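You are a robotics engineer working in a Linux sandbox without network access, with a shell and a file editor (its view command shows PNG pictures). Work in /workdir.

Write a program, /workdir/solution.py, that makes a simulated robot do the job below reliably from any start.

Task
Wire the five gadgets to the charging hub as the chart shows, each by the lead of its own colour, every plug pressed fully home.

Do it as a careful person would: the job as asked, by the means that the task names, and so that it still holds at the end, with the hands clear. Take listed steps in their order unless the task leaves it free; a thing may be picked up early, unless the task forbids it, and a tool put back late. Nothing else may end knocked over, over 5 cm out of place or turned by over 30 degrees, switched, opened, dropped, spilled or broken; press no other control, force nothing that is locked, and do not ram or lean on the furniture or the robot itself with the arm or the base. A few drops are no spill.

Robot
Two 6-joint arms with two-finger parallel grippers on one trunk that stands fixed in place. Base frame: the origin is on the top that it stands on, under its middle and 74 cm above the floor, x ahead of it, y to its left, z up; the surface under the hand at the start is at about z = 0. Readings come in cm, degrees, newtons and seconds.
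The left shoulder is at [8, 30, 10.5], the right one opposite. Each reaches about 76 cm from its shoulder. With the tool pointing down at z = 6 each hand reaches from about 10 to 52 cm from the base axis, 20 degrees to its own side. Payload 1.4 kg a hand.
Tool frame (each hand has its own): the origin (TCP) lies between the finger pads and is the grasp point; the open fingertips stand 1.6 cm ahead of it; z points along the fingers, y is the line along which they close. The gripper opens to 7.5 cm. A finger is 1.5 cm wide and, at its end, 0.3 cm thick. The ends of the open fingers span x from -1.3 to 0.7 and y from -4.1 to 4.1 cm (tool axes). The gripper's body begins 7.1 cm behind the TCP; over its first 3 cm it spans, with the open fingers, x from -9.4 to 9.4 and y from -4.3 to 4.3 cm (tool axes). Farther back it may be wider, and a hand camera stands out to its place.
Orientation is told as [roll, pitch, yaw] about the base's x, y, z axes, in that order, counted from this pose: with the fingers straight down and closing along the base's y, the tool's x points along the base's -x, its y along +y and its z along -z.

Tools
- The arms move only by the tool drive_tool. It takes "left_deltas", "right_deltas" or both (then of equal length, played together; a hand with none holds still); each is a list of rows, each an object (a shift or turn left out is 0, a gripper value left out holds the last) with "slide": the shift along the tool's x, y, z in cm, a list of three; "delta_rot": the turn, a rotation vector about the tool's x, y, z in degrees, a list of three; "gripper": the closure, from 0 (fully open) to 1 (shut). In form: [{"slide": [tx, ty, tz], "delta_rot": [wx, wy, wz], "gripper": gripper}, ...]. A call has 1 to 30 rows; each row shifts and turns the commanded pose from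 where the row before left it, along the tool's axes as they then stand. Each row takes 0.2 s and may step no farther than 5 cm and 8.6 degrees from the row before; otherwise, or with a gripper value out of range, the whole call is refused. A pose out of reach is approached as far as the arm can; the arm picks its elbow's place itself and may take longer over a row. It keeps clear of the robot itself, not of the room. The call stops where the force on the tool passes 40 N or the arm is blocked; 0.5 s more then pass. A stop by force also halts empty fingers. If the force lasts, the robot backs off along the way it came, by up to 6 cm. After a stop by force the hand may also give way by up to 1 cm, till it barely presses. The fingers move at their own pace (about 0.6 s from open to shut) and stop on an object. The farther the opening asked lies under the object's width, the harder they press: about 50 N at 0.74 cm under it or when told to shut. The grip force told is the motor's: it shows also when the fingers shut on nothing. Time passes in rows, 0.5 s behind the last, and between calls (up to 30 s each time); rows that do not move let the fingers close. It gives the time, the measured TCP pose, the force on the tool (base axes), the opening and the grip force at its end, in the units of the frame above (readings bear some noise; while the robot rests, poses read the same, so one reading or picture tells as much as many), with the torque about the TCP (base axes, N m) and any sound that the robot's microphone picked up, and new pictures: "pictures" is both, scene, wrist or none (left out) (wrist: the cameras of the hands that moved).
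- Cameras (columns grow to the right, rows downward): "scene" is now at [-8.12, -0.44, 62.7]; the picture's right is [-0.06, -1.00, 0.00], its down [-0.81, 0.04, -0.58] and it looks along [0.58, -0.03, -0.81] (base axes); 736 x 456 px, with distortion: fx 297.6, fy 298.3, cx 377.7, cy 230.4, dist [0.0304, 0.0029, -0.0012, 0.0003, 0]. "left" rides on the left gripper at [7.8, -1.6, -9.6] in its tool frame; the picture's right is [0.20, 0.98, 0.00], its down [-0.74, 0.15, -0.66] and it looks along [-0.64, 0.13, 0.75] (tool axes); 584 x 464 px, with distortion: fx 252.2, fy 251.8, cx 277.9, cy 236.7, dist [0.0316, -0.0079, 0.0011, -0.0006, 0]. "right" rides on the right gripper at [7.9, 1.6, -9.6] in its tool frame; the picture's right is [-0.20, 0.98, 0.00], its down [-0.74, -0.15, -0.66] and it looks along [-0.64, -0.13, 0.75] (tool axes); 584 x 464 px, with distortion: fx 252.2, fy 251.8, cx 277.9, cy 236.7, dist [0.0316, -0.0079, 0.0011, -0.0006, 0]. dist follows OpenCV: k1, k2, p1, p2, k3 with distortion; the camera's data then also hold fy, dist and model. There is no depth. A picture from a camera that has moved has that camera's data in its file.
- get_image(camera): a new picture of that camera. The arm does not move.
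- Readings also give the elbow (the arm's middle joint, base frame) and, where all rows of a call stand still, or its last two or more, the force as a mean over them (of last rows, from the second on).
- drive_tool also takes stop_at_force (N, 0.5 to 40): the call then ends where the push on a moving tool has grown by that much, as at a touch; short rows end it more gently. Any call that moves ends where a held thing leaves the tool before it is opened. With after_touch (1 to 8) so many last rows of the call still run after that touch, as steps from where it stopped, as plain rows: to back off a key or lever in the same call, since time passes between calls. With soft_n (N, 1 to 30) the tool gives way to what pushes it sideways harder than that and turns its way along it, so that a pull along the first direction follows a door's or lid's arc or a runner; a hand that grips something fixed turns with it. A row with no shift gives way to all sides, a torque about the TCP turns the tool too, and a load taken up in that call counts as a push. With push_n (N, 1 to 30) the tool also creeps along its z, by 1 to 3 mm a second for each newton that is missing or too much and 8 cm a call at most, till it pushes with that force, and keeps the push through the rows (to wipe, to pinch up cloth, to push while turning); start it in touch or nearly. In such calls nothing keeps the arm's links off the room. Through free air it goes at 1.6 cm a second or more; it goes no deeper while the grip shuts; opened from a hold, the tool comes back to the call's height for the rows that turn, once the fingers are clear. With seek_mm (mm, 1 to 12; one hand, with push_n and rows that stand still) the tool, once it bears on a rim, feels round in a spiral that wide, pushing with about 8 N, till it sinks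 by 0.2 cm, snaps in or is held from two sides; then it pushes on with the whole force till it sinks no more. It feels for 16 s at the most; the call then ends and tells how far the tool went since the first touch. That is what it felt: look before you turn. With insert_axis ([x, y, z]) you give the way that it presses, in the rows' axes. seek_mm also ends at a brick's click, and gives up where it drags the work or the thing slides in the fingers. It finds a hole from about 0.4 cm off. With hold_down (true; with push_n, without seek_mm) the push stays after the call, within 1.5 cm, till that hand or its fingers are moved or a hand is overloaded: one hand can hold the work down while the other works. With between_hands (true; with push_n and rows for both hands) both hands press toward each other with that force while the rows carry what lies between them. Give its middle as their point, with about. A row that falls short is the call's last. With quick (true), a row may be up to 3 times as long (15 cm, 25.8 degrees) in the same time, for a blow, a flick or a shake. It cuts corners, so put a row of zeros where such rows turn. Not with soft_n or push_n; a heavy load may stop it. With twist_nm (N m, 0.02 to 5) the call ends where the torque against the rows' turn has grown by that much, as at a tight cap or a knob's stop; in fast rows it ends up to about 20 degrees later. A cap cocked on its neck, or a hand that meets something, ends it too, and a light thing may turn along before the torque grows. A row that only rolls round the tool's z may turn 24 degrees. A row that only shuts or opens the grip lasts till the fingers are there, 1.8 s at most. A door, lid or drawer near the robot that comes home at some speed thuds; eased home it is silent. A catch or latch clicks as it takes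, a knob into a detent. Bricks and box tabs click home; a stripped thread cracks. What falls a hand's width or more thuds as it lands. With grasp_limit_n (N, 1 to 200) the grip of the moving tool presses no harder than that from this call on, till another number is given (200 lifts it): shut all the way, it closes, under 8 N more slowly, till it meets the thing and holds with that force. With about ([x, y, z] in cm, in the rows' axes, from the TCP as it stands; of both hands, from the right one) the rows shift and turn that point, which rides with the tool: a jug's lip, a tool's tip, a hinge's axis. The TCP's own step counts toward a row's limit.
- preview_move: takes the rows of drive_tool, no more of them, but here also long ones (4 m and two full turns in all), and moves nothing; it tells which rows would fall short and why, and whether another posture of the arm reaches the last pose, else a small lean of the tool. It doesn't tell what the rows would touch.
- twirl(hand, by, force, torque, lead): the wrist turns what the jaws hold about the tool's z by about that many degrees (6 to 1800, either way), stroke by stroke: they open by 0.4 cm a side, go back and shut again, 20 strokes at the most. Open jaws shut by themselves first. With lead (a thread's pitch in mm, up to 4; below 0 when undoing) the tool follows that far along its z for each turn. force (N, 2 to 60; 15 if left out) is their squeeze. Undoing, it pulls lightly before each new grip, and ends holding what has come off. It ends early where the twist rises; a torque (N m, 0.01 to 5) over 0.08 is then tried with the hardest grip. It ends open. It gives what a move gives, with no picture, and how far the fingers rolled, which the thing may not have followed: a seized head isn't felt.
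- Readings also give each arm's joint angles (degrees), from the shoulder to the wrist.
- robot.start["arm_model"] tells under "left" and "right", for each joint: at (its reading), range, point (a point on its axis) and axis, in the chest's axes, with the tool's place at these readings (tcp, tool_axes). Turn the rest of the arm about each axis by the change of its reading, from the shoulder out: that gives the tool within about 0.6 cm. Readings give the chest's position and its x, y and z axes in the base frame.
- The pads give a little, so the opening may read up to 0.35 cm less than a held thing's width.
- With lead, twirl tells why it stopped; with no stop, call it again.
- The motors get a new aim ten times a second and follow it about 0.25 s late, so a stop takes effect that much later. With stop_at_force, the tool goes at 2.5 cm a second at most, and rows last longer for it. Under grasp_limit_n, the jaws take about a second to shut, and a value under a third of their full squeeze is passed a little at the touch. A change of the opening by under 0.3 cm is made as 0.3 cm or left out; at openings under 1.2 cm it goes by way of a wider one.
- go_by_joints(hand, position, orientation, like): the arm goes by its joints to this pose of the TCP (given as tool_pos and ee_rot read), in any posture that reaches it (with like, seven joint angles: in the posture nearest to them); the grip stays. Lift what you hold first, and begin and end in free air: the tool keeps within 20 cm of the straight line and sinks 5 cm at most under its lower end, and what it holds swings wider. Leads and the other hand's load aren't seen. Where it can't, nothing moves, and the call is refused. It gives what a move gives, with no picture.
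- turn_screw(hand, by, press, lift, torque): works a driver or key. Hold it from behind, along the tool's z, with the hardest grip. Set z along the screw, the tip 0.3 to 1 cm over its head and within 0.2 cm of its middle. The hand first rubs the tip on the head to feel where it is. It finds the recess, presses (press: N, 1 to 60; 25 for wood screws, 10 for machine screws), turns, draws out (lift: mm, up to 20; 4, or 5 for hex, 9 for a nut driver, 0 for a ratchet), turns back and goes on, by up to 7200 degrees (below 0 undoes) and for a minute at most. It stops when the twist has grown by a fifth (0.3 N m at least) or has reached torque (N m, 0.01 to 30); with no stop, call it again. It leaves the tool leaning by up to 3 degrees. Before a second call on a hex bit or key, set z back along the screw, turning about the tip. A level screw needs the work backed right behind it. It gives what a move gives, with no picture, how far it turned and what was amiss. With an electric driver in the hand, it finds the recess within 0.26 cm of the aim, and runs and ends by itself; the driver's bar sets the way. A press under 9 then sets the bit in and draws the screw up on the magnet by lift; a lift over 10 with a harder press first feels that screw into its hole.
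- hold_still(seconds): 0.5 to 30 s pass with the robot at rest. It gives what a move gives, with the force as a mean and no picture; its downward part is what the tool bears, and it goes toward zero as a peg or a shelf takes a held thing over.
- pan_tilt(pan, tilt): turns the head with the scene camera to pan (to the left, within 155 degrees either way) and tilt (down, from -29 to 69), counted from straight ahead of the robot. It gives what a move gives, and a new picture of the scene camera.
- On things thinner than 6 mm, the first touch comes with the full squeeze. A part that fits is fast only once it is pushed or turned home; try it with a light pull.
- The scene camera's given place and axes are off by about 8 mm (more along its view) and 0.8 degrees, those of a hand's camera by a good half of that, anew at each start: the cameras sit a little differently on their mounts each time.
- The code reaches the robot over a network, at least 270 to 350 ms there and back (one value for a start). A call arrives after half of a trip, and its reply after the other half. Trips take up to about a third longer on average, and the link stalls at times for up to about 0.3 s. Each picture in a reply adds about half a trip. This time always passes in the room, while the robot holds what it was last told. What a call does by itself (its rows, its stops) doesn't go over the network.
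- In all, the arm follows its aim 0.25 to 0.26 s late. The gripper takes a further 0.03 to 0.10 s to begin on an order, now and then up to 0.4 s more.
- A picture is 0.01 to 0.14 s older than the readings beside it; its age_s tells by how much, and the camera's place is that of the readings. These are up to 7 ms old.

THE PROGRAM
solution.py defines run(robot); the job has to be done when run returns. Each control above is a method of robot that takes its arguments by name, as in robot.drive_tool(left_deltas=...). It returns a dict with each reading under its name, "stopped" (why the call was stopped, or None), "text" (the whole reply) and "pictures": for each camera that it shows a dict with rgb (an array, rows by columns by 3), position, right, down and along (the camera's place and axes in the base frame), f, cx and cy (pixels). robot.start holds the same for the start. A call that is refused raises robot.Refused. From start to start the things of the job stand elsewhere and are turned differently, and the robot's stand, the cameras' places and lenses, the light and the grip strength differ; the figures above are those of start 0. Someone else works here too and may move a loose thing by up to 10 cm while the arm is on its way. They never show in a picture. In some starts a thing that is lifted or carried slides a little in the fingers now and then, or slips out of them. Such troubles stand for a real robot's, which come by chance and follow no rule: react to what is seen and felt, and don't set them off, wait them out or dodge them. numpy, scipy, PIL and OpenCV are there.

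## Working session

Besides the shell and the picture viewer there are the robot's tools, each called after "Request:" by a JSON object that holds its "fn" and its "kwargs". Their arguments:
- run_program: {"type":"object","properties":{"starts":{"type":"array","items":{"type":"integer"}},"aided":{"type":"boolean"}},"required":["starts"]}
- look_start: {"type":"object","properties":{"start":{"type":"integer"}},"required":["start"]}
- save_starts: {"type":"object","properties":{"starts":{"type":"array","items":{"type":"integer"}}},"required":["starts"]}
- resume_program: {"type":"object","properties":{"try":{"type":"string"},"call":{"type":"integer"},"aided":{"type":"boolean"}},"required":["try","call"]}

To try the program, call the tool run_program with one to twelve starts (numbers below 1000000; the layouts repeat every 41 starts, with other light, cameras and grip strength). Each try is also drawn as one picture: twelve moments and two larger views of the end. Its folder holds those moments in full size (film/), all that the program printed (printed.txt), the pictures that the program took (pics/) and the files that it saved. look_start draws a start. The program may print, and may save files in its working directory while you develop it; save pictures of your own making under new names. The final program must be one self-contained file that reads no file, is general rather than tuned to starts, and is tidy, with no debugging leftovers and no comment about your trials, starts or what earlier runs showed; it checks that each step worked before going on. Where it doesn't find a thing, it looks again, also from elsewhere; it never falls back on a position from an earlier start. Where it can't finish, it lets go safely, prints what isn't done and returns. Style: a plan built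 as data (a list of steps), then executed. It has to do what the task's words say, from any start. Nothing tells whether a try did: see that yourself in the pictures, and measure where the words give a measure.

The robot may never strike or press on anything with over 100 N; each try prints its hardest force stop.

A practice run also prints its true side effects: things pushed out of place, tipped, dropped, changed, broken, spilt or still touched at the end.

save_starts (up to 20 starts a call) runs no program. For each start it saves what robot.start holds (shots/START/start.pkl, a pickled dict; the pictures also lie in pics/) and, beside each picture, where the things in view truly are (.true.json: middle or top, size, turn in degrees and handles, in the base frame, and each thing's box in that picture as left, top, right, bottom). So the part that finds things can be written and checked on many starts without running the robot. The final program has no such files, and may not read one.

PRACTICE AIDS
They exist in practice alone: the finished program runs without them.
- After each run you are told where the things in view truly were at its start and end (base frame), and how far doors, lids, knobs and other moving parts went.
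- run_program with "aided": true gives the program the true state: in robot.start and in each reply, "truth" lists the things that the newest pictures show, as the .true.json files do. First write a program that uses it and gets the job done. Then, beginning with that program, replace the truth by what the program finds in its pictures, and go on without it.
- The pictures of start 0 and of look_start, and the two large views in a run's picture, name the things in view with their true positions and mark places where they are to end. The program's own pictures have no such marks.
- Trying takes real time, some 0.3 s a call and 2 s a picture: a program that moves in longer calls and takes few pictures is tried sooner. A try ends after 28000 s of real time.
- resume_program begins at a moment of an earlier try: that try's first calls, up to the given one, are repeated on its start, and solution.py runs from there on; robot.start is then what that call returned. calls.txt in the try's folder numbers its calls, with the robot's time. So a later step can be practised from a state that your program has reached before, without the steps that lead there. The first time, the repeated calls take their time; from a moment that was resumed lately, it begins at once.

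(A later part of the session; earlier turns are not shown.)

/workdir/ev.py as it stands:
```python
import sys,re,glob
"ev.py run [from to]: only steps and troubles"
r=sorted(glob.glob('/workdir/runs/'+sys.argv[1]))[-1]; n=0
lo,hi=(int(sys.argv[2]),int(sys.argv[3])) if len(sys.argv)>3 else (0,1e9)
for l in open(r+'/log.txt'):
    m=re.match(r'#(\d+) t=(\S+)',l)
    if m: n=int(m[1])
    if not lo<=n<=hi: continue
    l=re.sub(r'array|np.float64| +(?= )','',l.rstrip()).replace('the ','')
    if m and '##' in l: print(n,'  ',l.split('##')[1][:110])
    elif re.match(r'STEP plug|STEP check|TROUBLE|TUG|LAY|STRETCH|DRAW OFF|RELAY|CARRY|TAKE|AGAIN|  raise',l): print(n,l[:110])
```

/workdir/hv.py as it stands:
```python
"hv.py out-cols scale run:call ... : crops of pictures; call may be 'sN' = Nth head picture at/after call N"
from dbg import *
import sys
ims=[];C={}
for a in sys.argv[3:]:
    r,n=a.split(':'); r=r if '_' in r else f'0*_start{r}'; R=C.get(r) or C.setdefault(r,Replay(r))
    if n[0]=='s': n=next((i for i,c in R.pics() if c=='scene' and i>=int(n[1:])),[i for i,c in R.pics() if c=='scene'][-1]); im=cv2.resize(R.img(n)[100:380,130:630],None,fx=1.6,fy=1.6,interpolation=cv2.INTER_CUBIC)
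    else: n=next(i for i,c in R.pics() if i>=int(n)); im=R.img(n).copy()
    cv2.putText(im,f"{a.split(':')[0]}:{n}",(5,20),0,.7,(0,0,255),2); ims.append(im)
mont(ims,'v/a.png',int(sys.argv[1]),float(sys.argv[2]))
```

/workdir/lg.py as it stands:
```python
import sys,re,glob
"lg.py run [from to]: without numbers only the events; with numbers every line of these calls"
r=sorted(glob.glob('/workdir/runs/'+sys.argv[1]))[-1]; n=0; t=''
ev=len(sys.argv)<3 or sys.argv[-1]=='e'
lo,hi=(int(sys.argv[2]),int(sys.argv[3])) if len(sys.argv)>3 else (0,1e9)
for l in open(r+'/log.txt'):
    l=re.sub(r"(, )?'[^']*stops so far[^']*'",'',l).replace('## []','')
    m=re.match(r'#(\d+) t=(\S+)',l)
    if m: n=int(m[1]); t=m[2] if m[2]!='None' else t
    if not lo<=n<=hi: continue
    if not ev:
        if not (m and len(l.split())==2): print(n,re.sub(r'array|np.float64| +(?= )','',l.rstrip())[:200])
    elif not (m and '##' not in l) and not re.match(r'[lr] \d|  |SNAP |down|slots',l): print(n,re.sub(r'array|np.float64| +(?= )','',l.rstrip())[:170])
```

Request:
{"fn": "run_program", "kwargs": {"starts": [224,235,211,208,262,263,237,228,245,206,217,240]}}

```text
start 224: the program ran to its end; ended at 1582 s after 564 calls; force stops 0; side effects: none; picture: runs/032_start224/film.png
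truly, at the start (base frame, cm): red lead middle [16.0, 14.0, 0.2]; red wide plug middle [15.0, 27.5, 0.5], turned -5.0 degrees; red small plug middle [19.3, 27.2, 0.6], turned -5.0 degrees; blue lead middle [29.7, 17.9, 0.2]; blue wide plug middle [30.4, 28.0, 0.5], turned -17.0 degrees; blue small plug middle [34.6, 26.6, 0.5], turned -17.0 degrees; white lead middle [29.2, -12.4, 0.2]; white wide plug middle [23.9, -3.8, 0.5], turned 19.0 degrees; white small plug middle [28.1, -2.5, 0.5], turned 19.0 degrees; yellow lead middle [23.2, -41.4, 0.3]; yellow wide plug middle [22.5, -27.4, 0.5], turned -6.0 degrees; yellow small plug middle [26.9, -27.8, 0.6], turned -6.0 degrees; green lead middle [35.7, -19.6, 0.2]; green wide plug middle [34.9, -6.2, 0.5], turned 21.0 degrees; green small plug middle [39.0, -4.7, 0.5], turned 21.0 degrees; pocket radio middle [45.6, 21.2, 4.3], turned -74.0 degrees
truly, at the end (base frame, cm): red lead middle [33.7, 12.9, 1.8]; red wide plug middle [42.0, -0.5, 2.9], turned -90.0 degrees; red small plug middle [44.2, 25.0, 2.8], turned -90.0 degrees; blue lead middle [34.3, 8.8, 1.6]; blue wide plug middle [42.0, 6.7, 2.8], turned -91.0 degrees; blue small plug middle [41.5, 15.4, 2.8], turned -88.0 degrees; white lead middle [33.3, -12.9, 1.3]; white wide plug middle [42.0, -7.7, 2.8], turned -89.0 degrees; white small plug middle [43.5, -16.7, 2.8], turned -91.0 degrees; yellow lead middle [33.5, -12.3, 1.7]; yellow wide plug middle [42.0, 3.1, 2.8], turned 91.0 degrees; yellow small plug middle [41.9, -27.9, 2.8], turned 89.0 degrees; green lead middle [31.4, -21.9, 1.0]; green wide plug middle [42.0, -4.1, 2.8], turned -89.0 degrees; green small plug middle [41.2, -39.6, 2.8], turned -90.0 degrees
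All five gadgets are wired to the hub.

start 235: the program ran to its end; ended at 1154 s after 436 calls; force stops 0; side effects: none; picture: runs/032_start235/film.png
truly, at the start (base frame, cm): red lead middle [28.0, 26.2, 0.2]; red wide plug middle [32.2, 37.5, 0.5], turned -5.0 degrees; red small plug middle [36.6, 37.1, 0.6], turned -5.0 degrees; blue lead middle [30.8, 15.5, 0.2]; blue wide plug middle [30.6, 25.6, 0.5], turned -11.0 degrees; blue small plug middle [34.9, 24.7, 0.5], turned -11.0 degrees; white lead middle [17.0, -8.7, 0.2]; white wide plug middle [18.9, 1.2, 0.5], turned -24.0 degrees; white small plug middle [22.9, -0.6, 0.5], turned -24.0 degrees; yellow lead middle [22.7, -38.5, 0.3]; yellow wide plug middle [22.9, -24.5, 0.5], turned -10.0 degrees; yellow small plug middle [27.3, -25.2, 0.6], turned -10.0 degrees; green lead middle [31.1, -22.2, 0.2]; green wide plug middle [28.2, -7.4, 0.5], turned 3.0 degrees; green small plug middle [32.6, -7.3, 0.5], turned 3.0 degrees; emergency lantern middle [46.2, -23.7, 7.5], turned -96.0 degrees
truly, at the end (base frame, cm): red lead middle [34.8, 19.1, 1.4]; red wide plug middle [42.0, 4.5, 2.8], turned -91.0 degrees; red small plug middle [44.2, 33.4, 2.8], turned -89.0 degrees; blue lead middle [33.2, 17.5, 1.6]; blue wide plug middle [42.0, 11.7, 2.7], turned -90.0 degrees; blue small plug middle [41.5, 21.6, 2.8], turned -89.0 degrees; white lead middle [33.2, -8.2, 1.6]; white wide plug middle [41.9, -2.7, 2.9], turned -90.0 degrees; white small plug middle [43.5, -12.1, 2.8], turned -90.0 degrees; yellow lead middle [31.1, -8.1, 1.2]; yellow wide plug middle [42.0, 8.1, 2.8], turned -90.0 degrees; yellow small plug middle [42.0, -23.7, 2.8], turned -90.0 degrees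; green lead middle [29.9, -16.3, 1.0]; green wide plug middle [42.0, 0.9, 2.8], turned -90.0 degrees; green small plug middle [41.2, -33.3, 2.8], turned -90.0 degrees
All five gadgets are wired to the hub.

start 211: the program ran to its end; ended at 1361 s after 515 calls; force stops 0; side effects: none; picture: runs/032_start211/film.png
truly, at the start (base frame, cm): red lead middle [20.1, 18.8, 0.2]; red wide plug middle [14.4, 31.1, 0.5], turned 16.0 degrees; red small plug middle [18.6, 32.3, 0.6], turned 16.0 degrees; blue lead middle [31.6, 24.9, 0.2]; blue wide plug middle [27.6, 32.9, 0.5], turned 19.0 degrees; blue small plug middle [31.8, 34.2, 0.5], turned 19.0 degrees; white lead middle [27.3, 8.7, 0.2]; white wide plug middle [29.5, 18.5, 0.5], turned -25.0 degrees; white small plug middle [33.4, 16.6, 0.5], turned -25.0 degrees; yellow lead middle [26.0, -23.0, 0.3]; yellow wide plug middle [17.5, -11.8, 0.5], turned 26.0 degrees; yellow small plug middle [21.4, -9.8, 0.6], turned 30.0 degrees; green lead middle [25.5, -23.0, 0.3]; green wide plug middle [31.7, -9.3, 0.5], turned -33.0 degrees; green small plug middle [35.4, -11.8, 0.5], turned -30.0 degrees; battery pack middle [42.2, 23.8, 6.9], turned -95.0 degrees
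truly, at the end (base frame, cm): red lead middle [33.9, 23.6, 2.3]; red wide plug middle [41.9, 9.5, 2.9], turned -90.0 degrees; red small plug middle [44.2, 36.7, 2.8], turned -89.0 degrees; blue lead middle [34.1, 22.0, 1.6]; blue wide plug middle [42.0, 16.7, 2.8], turned -90.0 degrees; blue small plug middle [41.5, 25.4, 2.8], turned -89.0 degrees; white lead middle [33.2, -2.8, 1.6]; white wide plug middle [42.0, 2.3, 2.9], turned -90.0 degrees; white small plug middle [43.4, -6.9, 2.7], turned -90.0 degrees; yellow lead middle [30.8, -2.5, 1.2]; yellow wide plug middle [42.0, 13.1, 2.8], turned -90.0 degrees; yellow small plug middle [42.0, -17.7, 2.8], turned -90.0 degrees; green lead middle [29.8, -10.6, 0.9]; green wide plug middle [42.0, 5.9, 2.8], turned -90.0 degrees; green small plug middle [41.2, -26.9, 2.8], turned -91.0 degrees
All five gadgets are wired to the hub.

start 208: the program ran to its end; ended at 1300 s after 488 calls; force stops 0; side effects: none; picture: runs/032_start208/film.png
truly, at the start (base frame, cm): red lead middle [26.6, 28.3, 0.2]; red wide plug middle [28.5, 41.7, 0.5], turned -17.0 degrees; red small plug middle [32.7, 40.5, 0.6], turned -17.0 degrees; blue lead middle [35.8, 15.1, 0.2]; blue wide plug middle [31.1, 24.1, 0.5], turned 15.0 degrees; blue small plug middle [35.4, 25.1, 0.5], turned 15.0 degrees; white lead middle [28.0, 1.1, 0.2]; white wide plug middle [28.2, 11.2, 0.5], turned -13.0 degrees; white small plug middle [32.4, 10.1, 0.5], turned -13.0 degrees; yellow lead middle [22.5, -30.9, 0.4]; yellow wide plug middle [18.2, -17.5, 0.5], turned 11.0 degrees; yellow small plug middle [21.5, -17.0, 0.6], turned 9.0 degrees; green lead middle [26.2, -26.5, 0.3]; green wide plug middle [30.4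, -12.2, 0.5], turned -21.0 degrees; green small plug middle [34.2, -13.9, 0.5], turned -30.0 degrees; emergency lantern middle [46.6, -23.3, 7.5], turned -88.0 degrees
truly, at the end (base frame, cm): red lead middle [34.8, 19.7, 2.3]; red wide plug middle [42.0, 4.6, 2.8], turned -92.0 degrees; red small plug middle [44.2, 34.8, 2.8], turned -90.0 degrees; blue lead middle [33.3, 16.1, 1.5]; blue wide plug middle [42.0, 11.7, 2.8], turned -91.0 degrees; blue small plug middle [41.5, 21.7, 2.8], turned -89.0 degrees; white lead middle [33.3, -7.9, 1.5]; white wide plug middle [42.0, -2.7, 2.8], turned -90.0 degrees; white small plug middle [43.5, -11.9, 2.8], turned -90.0 degrees; yellow lead middle [30.8, -7.8, 1.5]; yellow wide plug middle [42.0, 8.1, 2.8], turned -90.0 degrees; yellow small plug middle [41.9, -23.2, 2.8], turned -90.0 degrees; green lead middle [29.9, -16.4, 0.9]; green wide plug middle [42.0, 0.9, 2.8], turned -89.0 degrees; green small plug middle [41.2, -32.6, 2.8], turned -91.0 degrees
All five gadgets are wired to the hub.

start 262: the program ran to its end; ended at 1245 s after 461 calls; force stops 0; side effects: none; picture: runs/032_start262/film.png
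truly, at the start (base frame, cm): red lead middle [13.1, 16.8, 0.2]; red wide plug middle [16.7, 29.9, 0.5], turned -24.0 degrees; red small plug middle [20.7, 28.1, 0.6], turned -24.0 degrees; blue lead middle [30.7, 6.5, 0.2]; blue wide plug middle [28.2, 16.3, 0.5], turned 2.0 degrees; blue small plug middle [32.6, 16.3, 0.5], turned 2.0 degrees; white lead middle [32.2, -19.4, 0.4]; white wide plug middle [32.8, -13.8, 0.5], turned 30.0 degrees; white small plug middle [36.7, -11.8, 0.5], turned 30.0 degrees; yellow lead middle [14.3, -29.6, 0.2]; yellow wide plug middle [12.1, -15.7, 0.5], turned 0.0 degrees; yellow small plug middle [16.5, -15.7, 0.6], turned 0.0 degrees; green lead middle [34.2, -39.3, 0.2]; green wide plug middle [30.6, -24.7, 0.5], turned 6.0 degrees; green small plug middle [34.9, -24.4, 0.5], turned 6.0 degrees; wifi router middle [45.6, -22.7, 7.3], turned -103.0 degrees
truly, at the end (base frame, cm): red lead middle [34.8, 9.7, 2.2]; red wide plug middle [42.0, -5.5, 2.8], turned -90.0 degrees; red small plug middle [44.0, 24.4, 2.7], turned -89.0 degrees; blue lead middle [33.3, 5.1, 1.7]; blue wide plug middle [42.0, 1.7, 2.8], turned -90.0 degrees; blue small plug middle [41.5, 10.5, 2.8], turned -89.0 degrees; white lead middle [34.1, -15.5, 1.6]; white wide plug middle [42.0, -12.7, 2.8], turned -90.0 degrees; white small plug middle [43.5, -22.7, 2.8], turned -89.0 degrees; yellow lead middle [31.1, -18.2, 1.3]; yellow wide plug middle [42.0, -1.9, 2.8], turned -90.0 degrees; yellow small plug middle [42.0, -34.4, 2.8], turned -91.0 degrees; green lead middle [30.3, -27.0, 1.3]; green wide plug middle [42.0, -9.1, 2.8], turned -90.0 degrees; green small plug middle [41.2, -45.3, 2.8], turned -92.0 degrees
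All five gadgets are wired to the hub.

start 263: the program ran to its end; ended at 1322 s after 483 calls; force stops 0; side effects: none; picture: runs/032_start263/film.png
truly, at the start (base frame, cm): red lead middle [32.4, 20.4, 0.2]; red wide plug middle [29.7, 33.7, 0.5], turned 2.0 degrees; red small plug middle [34.1, 33.9, 0.6], turned 2.0 degrees; blue lead middle [29.8, 4.1, 0.3]; blue wide plug middle [27.1, 13.9, 0.5], turned 3.0 degrees; blue small plug middle [31.5, 13.9, 0.5], turned 2.0 degrees; white lead middle [23.1, -15.9, 0.2]; white wide plug middle [22.8, -5.8, 0.5], turned -11.0 degrees; white small plug middle [27.1, -6.7, 0.5], turned -11.0 degrees; yellow lead middle [17.6, -32.9, 0.2]; yellow wide plug middle [14.1, -19.2, 0.5], turned 5.0 degrees; yellow small plug middle [18.5, -18.8, 0.6], turned 5.0 degrees; green lead middle [36.7, -32.7, 0.2]; green wide plug middle [33.2, -19.2, 0.5], turned 25.0 degrees; green small plug middle [37.2, -17.4, 0.5], turned 25.0 degrees; pocket radio middle [44.2, 23.4, 4.3], turned -96.0 degrees
truly, at the end (base frame, cm): red lead middle [34.5, 9.3, 1.3]; red wide plug middle [42.0, -5.4, 2.8], turned -92.0 degrees; red small plug middle [44.2, 22.9, 2.8], turned -89.0 degrees; blue lead middle [33.0, 6.0, 1.6]; blue wide plug middle [42.0, 1.7, 2.9], turned -90.0 degrees; blue small plug middle [41.5, 10.3, 2.8], turned -90.0 degrees; white lead middle [33.3, -18.3, 1.4]; white wide plug middle [42.0, -12.7, 2.8], turned -89.0 degrees; white small plug middle [43.5, -22.3, 2.8], turned -90.0 degrees; yellow lead middle [30.7, -17.8, 1.4]; yellow wide plug middle [42.0, -2.0, 2.8], turned -88.0 degrees; yellow small plug middle [42.0, -32.7, 2.8], turned -90.0 degrees; green lead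 middle [29.9, -26.0, 1.2]; green wide plug middle [42.0, -9.2, 2.8], turned -88.0 degrees; green small plug middle [41.2, -43.5, 2.8], turned -91.0 degrees
All five gadgets are wired to the hub.

start 237: the program ran to its end; ended at 1988 s after 726 calls; force stops 3, the hardest at 44 N; side effects: none; picture: runs/032_start237/film.png
truly, at the start (base frame, cm): red lead middle [21.3, 26.1, 0.2]; blue lead middle [33.1, 26.2, 0.2]; blue wide plug middle [35.7, 36.0, 0.5], turned -27.0 degrees; blue small plug middle [39.5, 33.9, 0.5], turned -27.0 degrees; white lead middle [15.8, -0.6, 0.2]; white wide plug middle [19.1, 8.9, 0.5], turned -31.0 degrees; white small plug middle [22.8, 6.5, 0.5], turned -31.0 degrees; yellow lead middle [29.5, -19.4, 0.2]; yellow wide plug middle [32.6, -9.0, 0.5], turned 22.0 degrees; yellow small plug middle [36.7, -7.3, 0.6], turned 22.0 degrees; green lead middle [46.3, -25.4, 3.7]; green wide plug middle [35.4, -16.9, 0.5], turned 32.0 degrees; green small plug middle [39.1, -14.7, 0.5], turned 32.0 degrees; pocket radio middle [46.6, 33.2, 4.3], turned -94.0 degrees; battery pack middle [47.1, 21.4, 6.9], turned -91.0 degrees; emergency lantern middle [45.8, -24.7, 7.5], turned -97.0 degrees
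truly, at the end (base frame, cm): red lead middle [35.0, 19.2, 2.0]; red wide plug middle [42.0, 4.5, 2.8], turned -91.0 degrees; red small plug middle [44.2, 33.1, 2.8], turned -90.0 degrees; blue lead middle [33.2, 16.3, 1.3]; blue wide plug middle [42.0, 11.7, 2.8], turned -91.0 degrees; blue small plug middle [41.5, 21.3, 2.8], turned -88.0 degrees; white lead middle [41.5, -15.2, 0.6]; white wide plug middle [42.0, -2.7, 2.8], turned -90.0 degrees; yellow lead middle [29.1, -3.7, 1.2]; yellow wide plug middle [42.0, 8.1, 2.8], turned -90.0 degrees; yellow small plug middle [39.8, -19.3, 3.1], turned -107.0 degrees; green lead middle [30.5, -18.4, 1.1]; green wide plug middle [42.0, 0.8, 2.8], turned -87.0 degrees; green small plug middle [41.2, -35.4, 2.8], turned -94.0 degrees
Not done: check that every plug is home

start 228: the program ran to its end; ended at 1245 s after 463 calls; force stops 0; side effects: none; picture: runs/032_start228/film.png
truly, at the start (base frame, cm): red lead middle [27.4, 30.6, 0.2]; blue lead middle [19.2, 20.0, 0.2]; blue wide plug middle [17.3, 30.0, 0.5], turned -2.0 degrees; blue small plug middle [21.7, 29.7, 0.5], turned -2.0 degrees; white lead middle [22.9, -11.7, 0.2]; white wide plug middle [18.8, -3.0, 0.5], turned 13.0 degrees; white small plug middle [23.2, -2.1, 0.5], turned 13.0 degrees; yellow lead middle [28.6, -32.5, 0.2]; yellow wide plug middle [20.8, -20.8, 0.5], turned 25.0 degrees; yellow small plug middle [24.8, -19.0, 0.6], turned 25.0 degrees; green lead middle [39.7, -11.0, 4.8]; green wide plug middle [32.8, -0.4, 0.5], turned 18.0 degrees; green small plug middle [37.0, 0.8, 0.5], turned 18.0 degrees; pocket radio middle [44.0, 32.0, 4.3], turned -79.0 degrees; mosquito trap middle [46.9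, -34.2, 6.8], turned -88.0 degrees; emergency lantern middle [46.2, -22.1, 7.5], turned -87.0 degrees
truly, at the end (base frame, cm): red lead middle [35.8, 15.4, 1.7]; red wide plug middle [42.0, 4.5, 2.9], turned -91.0 degrees; red small plug middle [44.2, 32.0, 2.8], turned -90.0 degrees; blue lead middle [33.2, 15.3, 1.7]; blue wide plug middle [42.0, 11.7, 2.9], turned -91.0 degrees; blue small plug middle [41.5, 20.3, 2.8], turned -90.0 degrees; white lead middle [33.5, -7.7, 1.6]; white wide plug middle [42.0, -2.7, 2.9], turned -90.0 degrees; white small plug middle [43.5, -11.9, 2.8], turned -91.0 degrees; yellow lead middle [30.6, -7.1, 1.2]; yellow wide plug middle [42.0, 8.1, 2.8], turned -89.0 degrees; yellow small plug middle [42.0, -22.0, 2.8], turned -90.0 degrees; green lead middle [30.2, -17.6, 1.9]; green wide plug middle [42.0, 0.9, 2.8], turned -89.0 degrees; green small plug middle [41.2, -34.4, 2.8], turned -92.0 degrees
All five gadgets are wired to the hub.

start 245: the program ran to its end; ended at 1257 s after 476 calls; force stops 0; side effects: none; picture: runs/032_start245/film.png
truly, at the start (base frame, cm): red lead middle [24.9, 13.1, 0.2]; red wide plug middle [22.4, 26.0, 0.5], turned -32.0 degrees; red small plug middle [26.1, 23.7, 0.6], turned -32.0 degrees; blue lead middle [32.6, 22.5, 0.2]; blue wide plug middle [29.7, 32.2, 0.5], turned 4.0 degrees; blue small plug middle [34.1, 32.4, 0.5], turned 4.0 degrees; white lead middle [25.4, 1.4, 0.2]; white wide plug middle [17.6, 7.9, 0.5], turned 37.0 degrees; white small plug middle [21.2, 10.5, 0.5], turned 37.0 degrees; yellow lead middle [21.2, -18.6, 0.2]; yellow wide plug middle [17.6, -5.0, 0.5], turned 6.0 degrees; yellow small plug middle [21.9, -4.5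, 0.6], turned 6.0 degrees; green lead middle [34.6, -14.3, 0.2]; green wide plug middle [37.9, -1.1, 0.5], turned -8.0 degrees; green small plug middle [42.2, -1.9, 0.5], turned -8.0 degrees; pocket radio middle [43.3, 32.3, 4.3], turned -116.0 degrees
truly, at the end (base frame, cm): red lead middle [40.0, 14.4, 1.2]; red wide plug middle [42.0, 4.5, 2.8], turned -90.0 degrees; red small plug middle [44.2, 33.0, 2.8], turned -90.0 degrees; blue lead middle [33.1, 14.6, 1.6]; blue wide plug middle [42.0, 11.7, 2.8], turned -91.0 degrees; blue small plug middle [41.5, 19.6, 2.8], turned -87.0 degrees; white lead middle [35.9, -3.9, 2.2]; white wide plug middle [42.0, -2.7, 2.8], turned 90.0 degrees; white small plug middle [43.5, -11.5, 2.8], turned 89.0 degrees; yellow lead middle [30.9, -7.9, 1.3]; yellow wide plug middle [42.0, 8.1, 2.8], turned -90.0 degrees; yellow small plug middle [42.0, -23.1, 2.8], turned -90.0 degrees; green lead middle [31.2, -15.9, 1.0]; green wide plug middle [42.0, 0.9, 2.8], turned -90.0 degrees; green small plug middle [41.2, -35.3, 2.8], turned -90.0 degrees
All five gadgets are wired to the hub.

start 206: the program ran to its end; ended at 1262 s after 469 calls; force stops 0; side effects: none; picture: runs/032_start206/film.png
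truly, at the start (base frame, cm): red lead middle [9.7, 54.9, 0.2]; red wide plug middle [12.1, 68.3, 0.5], turned -19.0 degrees; red small plug middle [16.3, 66.8, 0.6], turned -19.0 degrees; blue lead middle [35.6, 73.6, 0.2]; blue wide plug middle [39.0, 83.1, 0.5], turned -32.0 degrees; blue small plug middle [42.7, 80.6, 0.5], turned -32.0 degrees; white lead middle [27.5, 40.5, 0.2]; white wide plug middle [27.8, 50.6, 0.5], turned -14.0 degrees; white small plug middle [32.1, 49.4, 0.5], turned -14.0 degrees; yellow lead middle [19.4, 14.4, 0.2]; yellow wide plug middle [13.7, 27.2, 0.5], turned 15.0 degrees; yellow small plug middle [18.0, 28.4, 0.6], turned 15.0 degrees; green lead middle [36.4, 10.0, 0.2]; green wide plug middle [36.3, 22.6, 0.5], turned 29.0 degrees; green small plug middle [40.2, 24.6, 0.5], turned 29.0 degrees; wifi router middle [47.6, 27.3, 7.3], turned -91.0 degrees
truly, at the end (base frame, cm): red lead middle [38.9, 54.4, 2.8]; red wide plug middle [42.0, 44.5, 2.9], turned -90.0 degrees; red small plug middle [44.2, 69.9, 2.8], turned -90.0 degrees; blue lead middle [33.1, 55.4, 1.5]; blue wide plug middle [42.0, 51.7, 2.8], turned -91.0 degrees; blue small plug middle [41.5, 60.4, 2.8], turned -86.0 degrees; white lead middle [33.3, 31.5, 1.5]; white wide plug middle [42.0, 37.3, 2.8], turned -90.0 degrees; white small plug middle [43.5, 27.5, 2.8], turned -89.0 degrees; yellow lead middle [30.9, 32.1, 1.3]; yellow wide plug middle [42.0, 48.1, 2.8], turned -89.0 degrees; yellow small plug middle [41.9, 16.4, 2.8], turned -90.0 degrees; green lead middle [34.0, 25.0, 1.8]; green wide plug middle [42.0, 40.8, 2.8], turned -88.0 degrees; green small plug middle [41.2, 5.3, 2.8], turned -91.0 degrees
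All five gadgets are wired to the hub.

start 217: the program ran to its end; ended at 1127 s after 410 calls; force stops 0; side effects: none; picture: runs/032_start217/film.png
truly, at the start (base frame, cm): red lead middle [9.9, 54.0, 0.2]; red wide plug middle [13.4, 67.1, 0.5], turned -24.0 degrees; red small plug middle [17.4, 65.3, 0.6], turned -24.0 degrees; blue lead middle [32.2, 57.3, 0.3]; blue wide plug middle [29.9, 64.1, 0.5], turned 4.0 degrees; blue small plug middle [34.3, 64.3, 0.5], turned 4.0 degrees; white lead middle [27.7, 44.3, 0.2]; white wide plug middle [27.0, 52.1, 0.5], turned 24.0 degrees; white small plug middle [31.0, 53.8, 0.5], turned 24.0 degrees; yellow lead middle [15.0, 16.1, 0.2]; yellow wide plug middle [13.2, 30.1, 0.5], turned -2.0 degrees; yellow small plug middle [17.6, 30.0, 0.6], turned -2.0 degrees; green lead middle [30.4, 24.1, 0.2]; green wide plug middle [28.5, 39.0, 0.5], turned -1.0 degrees; green small plug middle [32.9, 38.8, 0.5], turned -1.0 degrees; wifi router middle [42.0, 28.7, 7.3], turned -77.0 degrees
truly, at the end (base frame, cm): red lead middle [39.2, 57.8, 1.1]; red wide plug middle [41.9, 44.5, 2.9], turned -90.0 degrees; red small plug middle [44.2, 74.4, 2.8], turned -89.0 degrees; blue lead middle [38.6, 54.2, 1.9]; blue wide plug middle [41.9, 51.7, 2.8], turned -91.0 degrees; blue small plug middle [41.5, 60.4, 2.8], turned -85.0 degrees; white lead middle [39.8, 37.5, 3.1]; white wide plug middle [42.0, 37.3, 2.8], turned -89.0 degrees; white small plug middle [43.4, 28.6, 2.8], turned -97.0 degrees; yellow lead middle [30.8, 32.3, 1.2]; yellow wide plug middle [42.0, 48.1, 2.8], turned -90.0 degrees; yellow small plug middle [42.0, 16.6, 2.8], turned -90.0 degrees; green lead middle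 [30.0, 23.8, 0.9]; green wide plug middle [42.0, 40.9, 2.8], turned -90.0 degrees; green small plug middle [41.1, 5.9, 2.8], turned -97.0 degrees
All five gadgets are wired to the hub.

start 240: the program ran to its end; ended at 1855 s after 625 calls; force stops 0; side effects: none; picture: runs/032_start240/film.png
truly, at the start (base frame, cm): red lead middle [17.4, 14.5, 0.2]; red wide plug middle [15.2, 27.9, 0.5], turned 0.0 degrees; red small plug middle [19.6, 27.9, 0.6], turned 0.0 degrees; blue lead middle [29.3, 14.8, 0.2]; blue wide plug middle [28.0, 24.8, 0.5], turned -5.0 degrees; blue small plug middle [32.4, 24.3, 0.5], turned -5.0 degrees; white lead middle [27.8, -12.4, 0.2]; white wide plug middle [27.5, -2.4, 0.5], turned -8.0 degrees; white small plug middle [31.8, -3.2, 0.5], turned -8.0 degrees; yellow lead middle [14.9, -41.3, 0.2]; yellow wide plug middle [18.2, -27.6, 0.5], turned -22.0 degrees; yellow small plug middle [22.3, -29.3, 0.6], turned -22.0 degrees; green lead middle [28.4, -31.0, 0.2]; green wide plug middle [30.6, -16.1, 0.5], turned -17.0 degrees; green small plug middle [34.8, -17.5, 0.5], turned -17.0 degrees; wifi router middle [42.9, -20.4, 7.3], turned -98.0 degrees
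truly, at the end (base frame, cm): red lead middle [33.9, 9.9, 2.3]; red wide plug middle [42.0, -5.5, 2.7], turned -91.0 degrees; red small plug middle [44.1, 24.3, 2.7], turned -89.0 degrees; blue lead middle [34.2, 3.4, 1.7]; blue wide plug middle [42.0, 1.7, 2.8], turned -90.0 degrees; blue small plug middle [41.5, 10.1, 2.8], turned -89.0 degrees; white lead middle [32.9, -19.2, 1.6]; white wide plug middle [42.0, -12.7, 2.8], turned -89.0 degrees; white small plug middle [42.4, -23.4, 2.8], turned -68.0 degrees; yellow lead middle [30.7, -17.6, 1.4]; yellow wide plug middle [42.0, -1.9, 2.8], turned -89.0 degrees; yellow small plug middle [41.9, -32.8, 2.8], turned -90.0 degrees; green lead middle [30.4, -26.9, 1.0]; green wide plug middle [42.0, -9.1, 2.8], turned -89.0 degrees; green small plug middle [41.2, -44.8, 2.8], turned -92.0 degrees
All five gadgets are wired to the hub.
```

```bash
cd /workdir && cp -r parts parts_032 && python3 ev.py 032_start237 | grep -v "STEP plug" | cut -c1-170; for r in runs/032_*; do echo $r $(grep -c TROUBLE $r/log.txt); done; cat runs/032_*/log.txt | grep TROUBLE | sed 's/\(red\|green\|blue\|white\|yellow\)//' | sort | uniq -c | sort -rn | cut -c1-150
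```

```text
43 DRAW OFF green hub [ 34.81 -16.01 120.2 ] [ 57.29 -27.03 444.2 ] [ 40.34 -17.15 498.2 ] [27.26 -3.15 85. ] lef
88 TAKE blue gadget [40.1 35.16 62.73] left
105     ['heard: snap']
112 TAKE blue hub [34.48 33.27 44.27] left
128     ['heard: snap']
135 TAKE green gadget [ 38.34 -13.79 13.69] right
142 TROUBLE fingers have not closed on green plug alone
149 TUG green gadget [ 38.48 -13.9 13.17] [ 26.18 -24.56 409.17] [ -2.43 -13.79 0. ] right [ 0. 0. -1.]
164 TAKE green gadget [ 31.34 -23.47 47.68] right
192     ['heard: snap']
199 TAKE green hub [25.63 -9.43 75.03] right
232     ['stopped in row 6 (right hand): force on tool passed its limit at 44 N (readings are from after stop); comma
232 TROUBLE right arm stopped: stopped in row 6 (right hand): force on tool passed its limit at 44 N (readings are
239 TUG green hub [44.25 0.81 -9.9 ] [ 39.14 1.08 386.1 ] [-14. 0. 0.] left [ 0. 0. -1.]
243     ['heard: snap']
245     ['stopped in row 4 (left hand): force on tool passed its limit at 40 N (readings are from after stop); comman
245 TROUBLE left arm stopped: stopped in row 4 (left hand): force on tool passed its limit at 40 N (readings are f
251 TUG green hub [44.24 0.76 -5.04] [ 38.13 0.44 381.96] [-14. 0. 0.] left [ 0. 0. -1.]
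261     ['heard: pop']
268 TAKE green hub [29.25 2.11 24.86] left
288     ['heard: snap']
295 LAY yellow gadget [ 25.41 -28.17 195.23] right 0 {'gadget': ([ 37.3 , -21.91, 31.57]), 'hub': ([ 35.21, -17.61
314 TAKE yellow gadget [ 37.16 -23.71 19.95] right
332     ['heard: snap']
339 TAKE yellow hub [ 38.05 -20.84 32.97] right
345 TROUBLE hub is no longer where it was
352 TAKE yellow hub [37.99 7.82 26.84] right
360 TROUBLE hub is no longer where it was
367 TAKE yellow hub [37.26 7.46 1.62] left
374 TROUBLE hub is no longer where it was
381 TAKE yellow hub [37.39 8.09 26.85] right
388 TROUBLE fingers have not closed on yellow plug alone
395 TAKE white gadget [23.38 7.65 60.69] right
415     ['heard: snap']
425 CARRY yellow [36.59 -3.83 3.13] [ 46.31 -21.36 0. ] right [ 0.91 0. -0.42]
442 CARRY yellow [ 42.36 -21.34 25.06] [ 46.31 -22.55 0. ] right [ 0.91 0. -0.42]
453     ['stopped in row 26 (right hand): force on tool passed its limit at 42 N (readings are from after stop); comm
462 RELAY white hub [ 30.88 -14.37 124.46] [29.26 -2.37 75. ] left [-0.05 -0. 1.66] [-0.67 0. -0.74]
481 TAKE white hub [ 29.52 -3.37 116.05] right
483 TROUBLE white plug is no longer where it was
492 TAKE white hub [ 30. -3.49 115.3 ] right
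494 TROUBLE white plug is no longer where it was
503 TAKE white hub [ 30.25 -2.73 113.27] right
505 TROUBLE white plug is no longer where it was
515 CARRY yellow [28.37 -0.99 33.47] [ 43.31 -21.63 0. ] right [ 0.91 0. -0.42]
529 TROUBLE no arm gets at hub's socket for white lead
530 LAY red gadget [ 17.45 15.46 183.91] left 0 {'gadget': ([30.66, 32.13, 60. ]), 'hub': ([26.85, 34.33, 60. ])} 
547 TAKE red gadget [31.8 30.87 60.75] left
562     ['heard: snap']
572 CARRY yellow [29.09 -0.01 33.25] [ 46.31 -21.54 0. ] right [ 0.88 0.23 -0.42]
586 TROUBLE no arm gets at hub's socket for red lead
590 CARRY yellow [21.88 0.47 35.48] [ 43.31 -21.4 0. ] right [ 0.91 0. -0.42]
614     ['heard: pop']
620 TAKE red hub [25.48 37.95 56.5 ] left
637     ['heard: snap']
640 STEP check that every plug is home
644 TROUBLE left arm cannot reach that far
644 STEP check that every plug is home
645 TROUBLE left arm cannot reach that far
645 STEP check that every plug is home
646 TROUBLE left arm cannot reach that far
646 STEP check that every plug is home
647 TROUBLE left arm cannot reach that far
650 TAKE yellow hub [ 33.12 -17.38 57.66] right
667     ['heard: snap']
674 RELAY white hub [ 30.02 -4.18 123.4 ] [35.26 1.82 45. ] right [-1.99 0. 1.74] [ 0.34 0. -0.94]
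690 TAKE white hub [34.2 1.53 81. ] right
709     ['heard: snap']
712 STEP check that every plug is home
716 TROUBLE right arm cannot reach that far
716 STEP check that every plug is home
717 TROUBLE right arm cannot reach that far
717 STEP check that every plug is home
718 TROUBLE right arm cannot reach that far
718 STEP check that every plug is home
719 TROUBLE right arm cannot reach that far
721 STEP check that every plug is home
722 TROUBLE right arm cannot reach that far
722 STEP check that every plug is home
723 TROUBLE right arm cannot reach that far
723 STEP check that every plug is home
724 TROUBLE right arm cannot reach that far
724 STEP check that every plug is home
725 TROUBLE right arm cannot reach that far
runs/032_start206 1
runs/032_start208 2
runs/032_start211 1
runs/032_start217 0
runs/032_start224 6
runs/032_start228 1
runs/032_start235 0
runs/032_start237 24
runs/032_start240 25
runs/032_start245 1
runs/032_start262 0
runs/032_start263 8
     13 TROUBLE no arm gets at the gadget's socket for the  lead
     11 TROUBLE the gadgets do not stand against the rail
      9 TROUBLE the right arm cannot reach that far
      9 TROUBLE no hand can get at the  plug for the gadget
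      4 TROUBLE the left arm cannot reach that far
      3 TROUBLE the hub is no longer where it was
      3 TROUBLE the fingers have not closed on the  plug alone
      3 TROUBLE the fingers have not closed on the  cord alone
      3 TROUBLE the  plug is no longer where it was
      2 TROUBLE no arm gets at the hub's socket for the  lead
      1 TROUBLE the wifi router is no longer where it was
      1 TROUBLE the right arm stopped: stopped in row 6 (right hand): the force on the tool passed its limit at 44 N (the readings are from after the 
      1 TROUBLE the right arm stopped: stopped in row 22 (right hand): the held thing left the tool; the commanded pose is now the measu one
      1 TROUBLE the right arm stopped: it fell short
      1 TROUBLE the mosquito trap is no longer where it was
      1 TROUBLE the left arm stopped: stopped in row 4 (left hand): the force on the tool passed its limit at 40 N (the readings are from after the st
      1 TROUBLE the  plug lies otherwise than it seemed
      1 TROUBLE the  plug does not go into the wifi router
      1 TROUBLE the  plug does not go into the battery pack
```

```bash
cd /workdir && python3 lg.py 032_start237 207 239 | grep -v "plugs\|  gadget" | cut -c1-170; python3 hv.py 3 0.8 032_start237:s314 032_start237:s339 032_start237:340 032_start237:345 032_start237:s352 032_start237:s425
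```

```text
207 r 1 [ 24.66 -11.64 1.36] [ 0.4 1.4 0.9 -1.3 0.9 0.1] [-2.9 -3.8 7.1] 1.7
207 width 1.7 1.8
208 #208 t=554.4 right
208 r 21 [33.94 1.18 9.54] [ 0.2 0.5 -0.3 -0.1 0.5 0.1] [-0.7 -2.5 0. ] 1.7
208 face [-0.06 0.13 -0.03] 0.7 [-5.84 0.23 5.59]
209 #209 t=556.8 right
209 r 7 [34.78 0.96 5.28] [-0.1 0.9 -0.8 0.6 -0.2 -0.1] [-2.2 -2.1 -2.1] 1.7
209 held [-0.08 0.92] 0.49 0.25
210 #210 t=560.7 right
210 r 13 [38.06 1.04 2.63] [ 0.5 0.6 0.3 -0.7 0.9 -0.2] [1. 2.4 0.5] 1.7
210 face [-0.12 0.01 -0.07] 0.7 [-1.63 -0.11 -0.39]
211 r 3 [39.12 1.12 3.5 ] [-0.2 0.8 -0.8 0.2 -0.2 -0.2] [-1.8 -1.8 0.2] 1.7
212 r 5 [39.94 1.14 3.96] [-0.3 0.6 -0.6 -1.2 0.6 -0. ] [-2.5 -0.6 1.1] 1.7
213 r 2 [39.93 1.2 3.89] [-1. 1. -1.1 -1.7 0.5 -0.1] [-4.9 -1.8 1.1] 1.7
214 #214 t=566.6 right
214 r 2 [39.9 1.16 3.91] [-0.7 0.8 -1. -1.4 0.6 0.1] [-2.4 -1. -0.7] 1.7
214 face [ 0.31 -0.15 -0.02] 0.68 [ 0.34 -0.02 1.01]
214 touch [0.04 0.13 0.96] [-2.4 -1. -0.7]
215 r 25 [40.14 1.08 3.41] [-0.6 0.3 -0.6 -1.2 0.3 0.1] [-2.4 -1.7 1. ] 1.7
215 spiral [0. 0.] [0. 0.] [0.25 0.03 0.49] [-2.4 -1.7 1. ]
216 r 3 [40.18 1.02 3.41] [-0.3 -0.1 0.6 -3.8 1.6 -0.7] [-2.6 -0.3 0.1] 1.7
216 straightened 55.0 [ 0.28 -0.03 0.36]
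217 r 13 [40.28 0.97 3.34] [-2.6 0.3 -2.2 -7.4 4.5 -0.2] [-12.9 -1.3 1.6] 1.7
217 press 11 [ 0.39 -0.06 0.37] [-12.9 -1.3 1.6] False
218 r 13 [40.41 0.92 3.44] [ -3.8 0.1 -2.5 -12.2 7.3 -0.5] [-18.6 -0.3 2. ] 1.7
218 press 17 [ 0.51 -0.12 0.45] [-18.6 -0.3 2. ] False
219 r 13 [40.73 0.88 3.49] [ -6.3 -0.3 -4.1 -19.2 11.6 -0.8] [-27.8 -1.8 -0.3] 1.7
219 press 28 [ 0.83 -0.21 0.53] [-27.8 -1.8 -0.3] False
220 r 13 [40.79 0.83 3.52] [ -6.4 -0.2 -4.2 -19.4 11.4 -0.9] [-26.8 -0.7 0.2] 1.7
220 press 28 [ 0.9 -0.26 0.57] [-26.8 -0.7 0.2] False
221 r 10 [40.29 1.03 3.32] [-0.4 0.1 -0.3 -1.8 1.1 0. ] [-2.4 -0.4 0.8] 1.7
221 eased [ 0.39 -0. 0.35] [-2.4 -0.4 0.8]
222 r 3 [40.23 1.09 3.32] [-0.1 0.2 -0.4 0.2 -0.2 -0.2] [ 0.1 0.3 -0.8] 2.59
223 r 2 [40.28 1.02 3.47] [-0.4 -0.7 -0.8 0.5 -0.4 -0.2] [ 0.2 0.1 -0.5] 2.59
224 r 1 [40.31 0.97 3.72] [-0.4 -0.6 -0.1 0.5 -0.4 0.1] [ 0.8 1.2 -0.1] 2.59
225 r 1 [40.28 0.98 3.77] [-0.4 -0.5 -0.1 0.4 -0.3 0.1] [ 0. 1.2 -0.6] 1.7
226 r 13 [40.6 0.95 3.83] [-2.5 0.1 -2.2 -6.8 4.8 0. ] [-10.8 1.3 -0.2] 1.7
226 press 11 [ 0.68 -0. 0.51] [-10.8 1.3 -0.2] False
227 r 13 [40.77 0.93 3.87] [ -4. -0.1 -2.8 -11.8 7.3 -0.5] [-15.8 -0.8 -0.1] 1.7
227 press 17 [ 0.86 -0.04 0.54] [-15.8 -0.8 -0.1] False
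228 r 13 [41.14 0.79 3.86] [ -6.3 -0.4 -4.5 -19.1 11.9 -0.8] [-27.3 -1.6 0.7] 1.7
228 press 28 [ 1.23 -0.21 0.55] [-27.3 -1.6 0.7] False
229 r 13 [41.14 0.79 3.86] [ -6.5 -0.3 -4.8 -19.2 11.7 -1. ] [-29. -2.2 -0.7] 1.7
229 press 28 [ 1.23 -0.21 0.55] [-29. -2.2 -0.7] False
230 r 10 [40.65 0.99 3.7 ] [-0.4 -0.1 -0.6 -1.2 1.2 0.3] [0.9 0.6 0.7] 1.7
230 eased [0.73 0.05 0.36] [0.9 0.6 0.7]
231 r 13 [40.38 1.22 3.71] [ 2.2 -2. 1.3 4.8 0.2 2.4] [13.4 5.2 -0.7] 1.7
232 #232 t=618.2 ## ['stopped in row 6 (right hand): the force on the tool passed its limit at 44 N (the readings are from after the stop); the commanded pose is now the 
232 r 6 [40.33 1.29 3.43] [ 7.8 -6.9 4.4 13.6 2.1 8. ] [-0.7 0.2 0.8] 1.74
232  raise the right arm stopped: stopped in row 6 (right hand): the force on the tool passed its limit at 44 N (the readings are from after the stop); the commanded pose
232 TROUBLE the right arm stopped: stopped in row 6 (right hand): the force on the tool passed its limit at 44 N (the readings are from after the stop); the commanded pos
233 r 2 [40.37 1.26 3.44] [ 0.1 -1. -1. 1. 0.3 -0.1] [ 3.3 1.1 -1.8] 1.74
234 r 1 [40.31 1.18 3.64] [ 0.1 -0.6 -1. 0.5 0.3 -0.1] [-0.5 -0.7 -0.7] 3.33
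235 r 6 [32.18 1.11 8.52] [ 0.1 -0.1 -1. -0.4 0.7 -0.3] [ 0.6 1.4 -0.2] 3.33
235 STEP plug the green lead into port 4
236 r 10 [ 32.4 -30.44 31.06] [ 0.5 0. -0.6 -0.1 0.3 0.1] [-0.1 1.2 -1.9] 3.33
237 #237 t=626.6 go_by_joints
238 r 10 [ 24.73 -30.27 62.7 ] [-1.7 0.1 -1.5 0.2 -1.3 0.3] [ 0.3 2.1 -1.2] 3.33
238 SNAP 238
239 #239 t=630.7 pan_tilt scene
239 TUG green hub [44.25 0.81 -9.9 ] [ 39.14 1.08 386.1 ] [-14. 0. 0.] left [ 0. 0. -1.]
```

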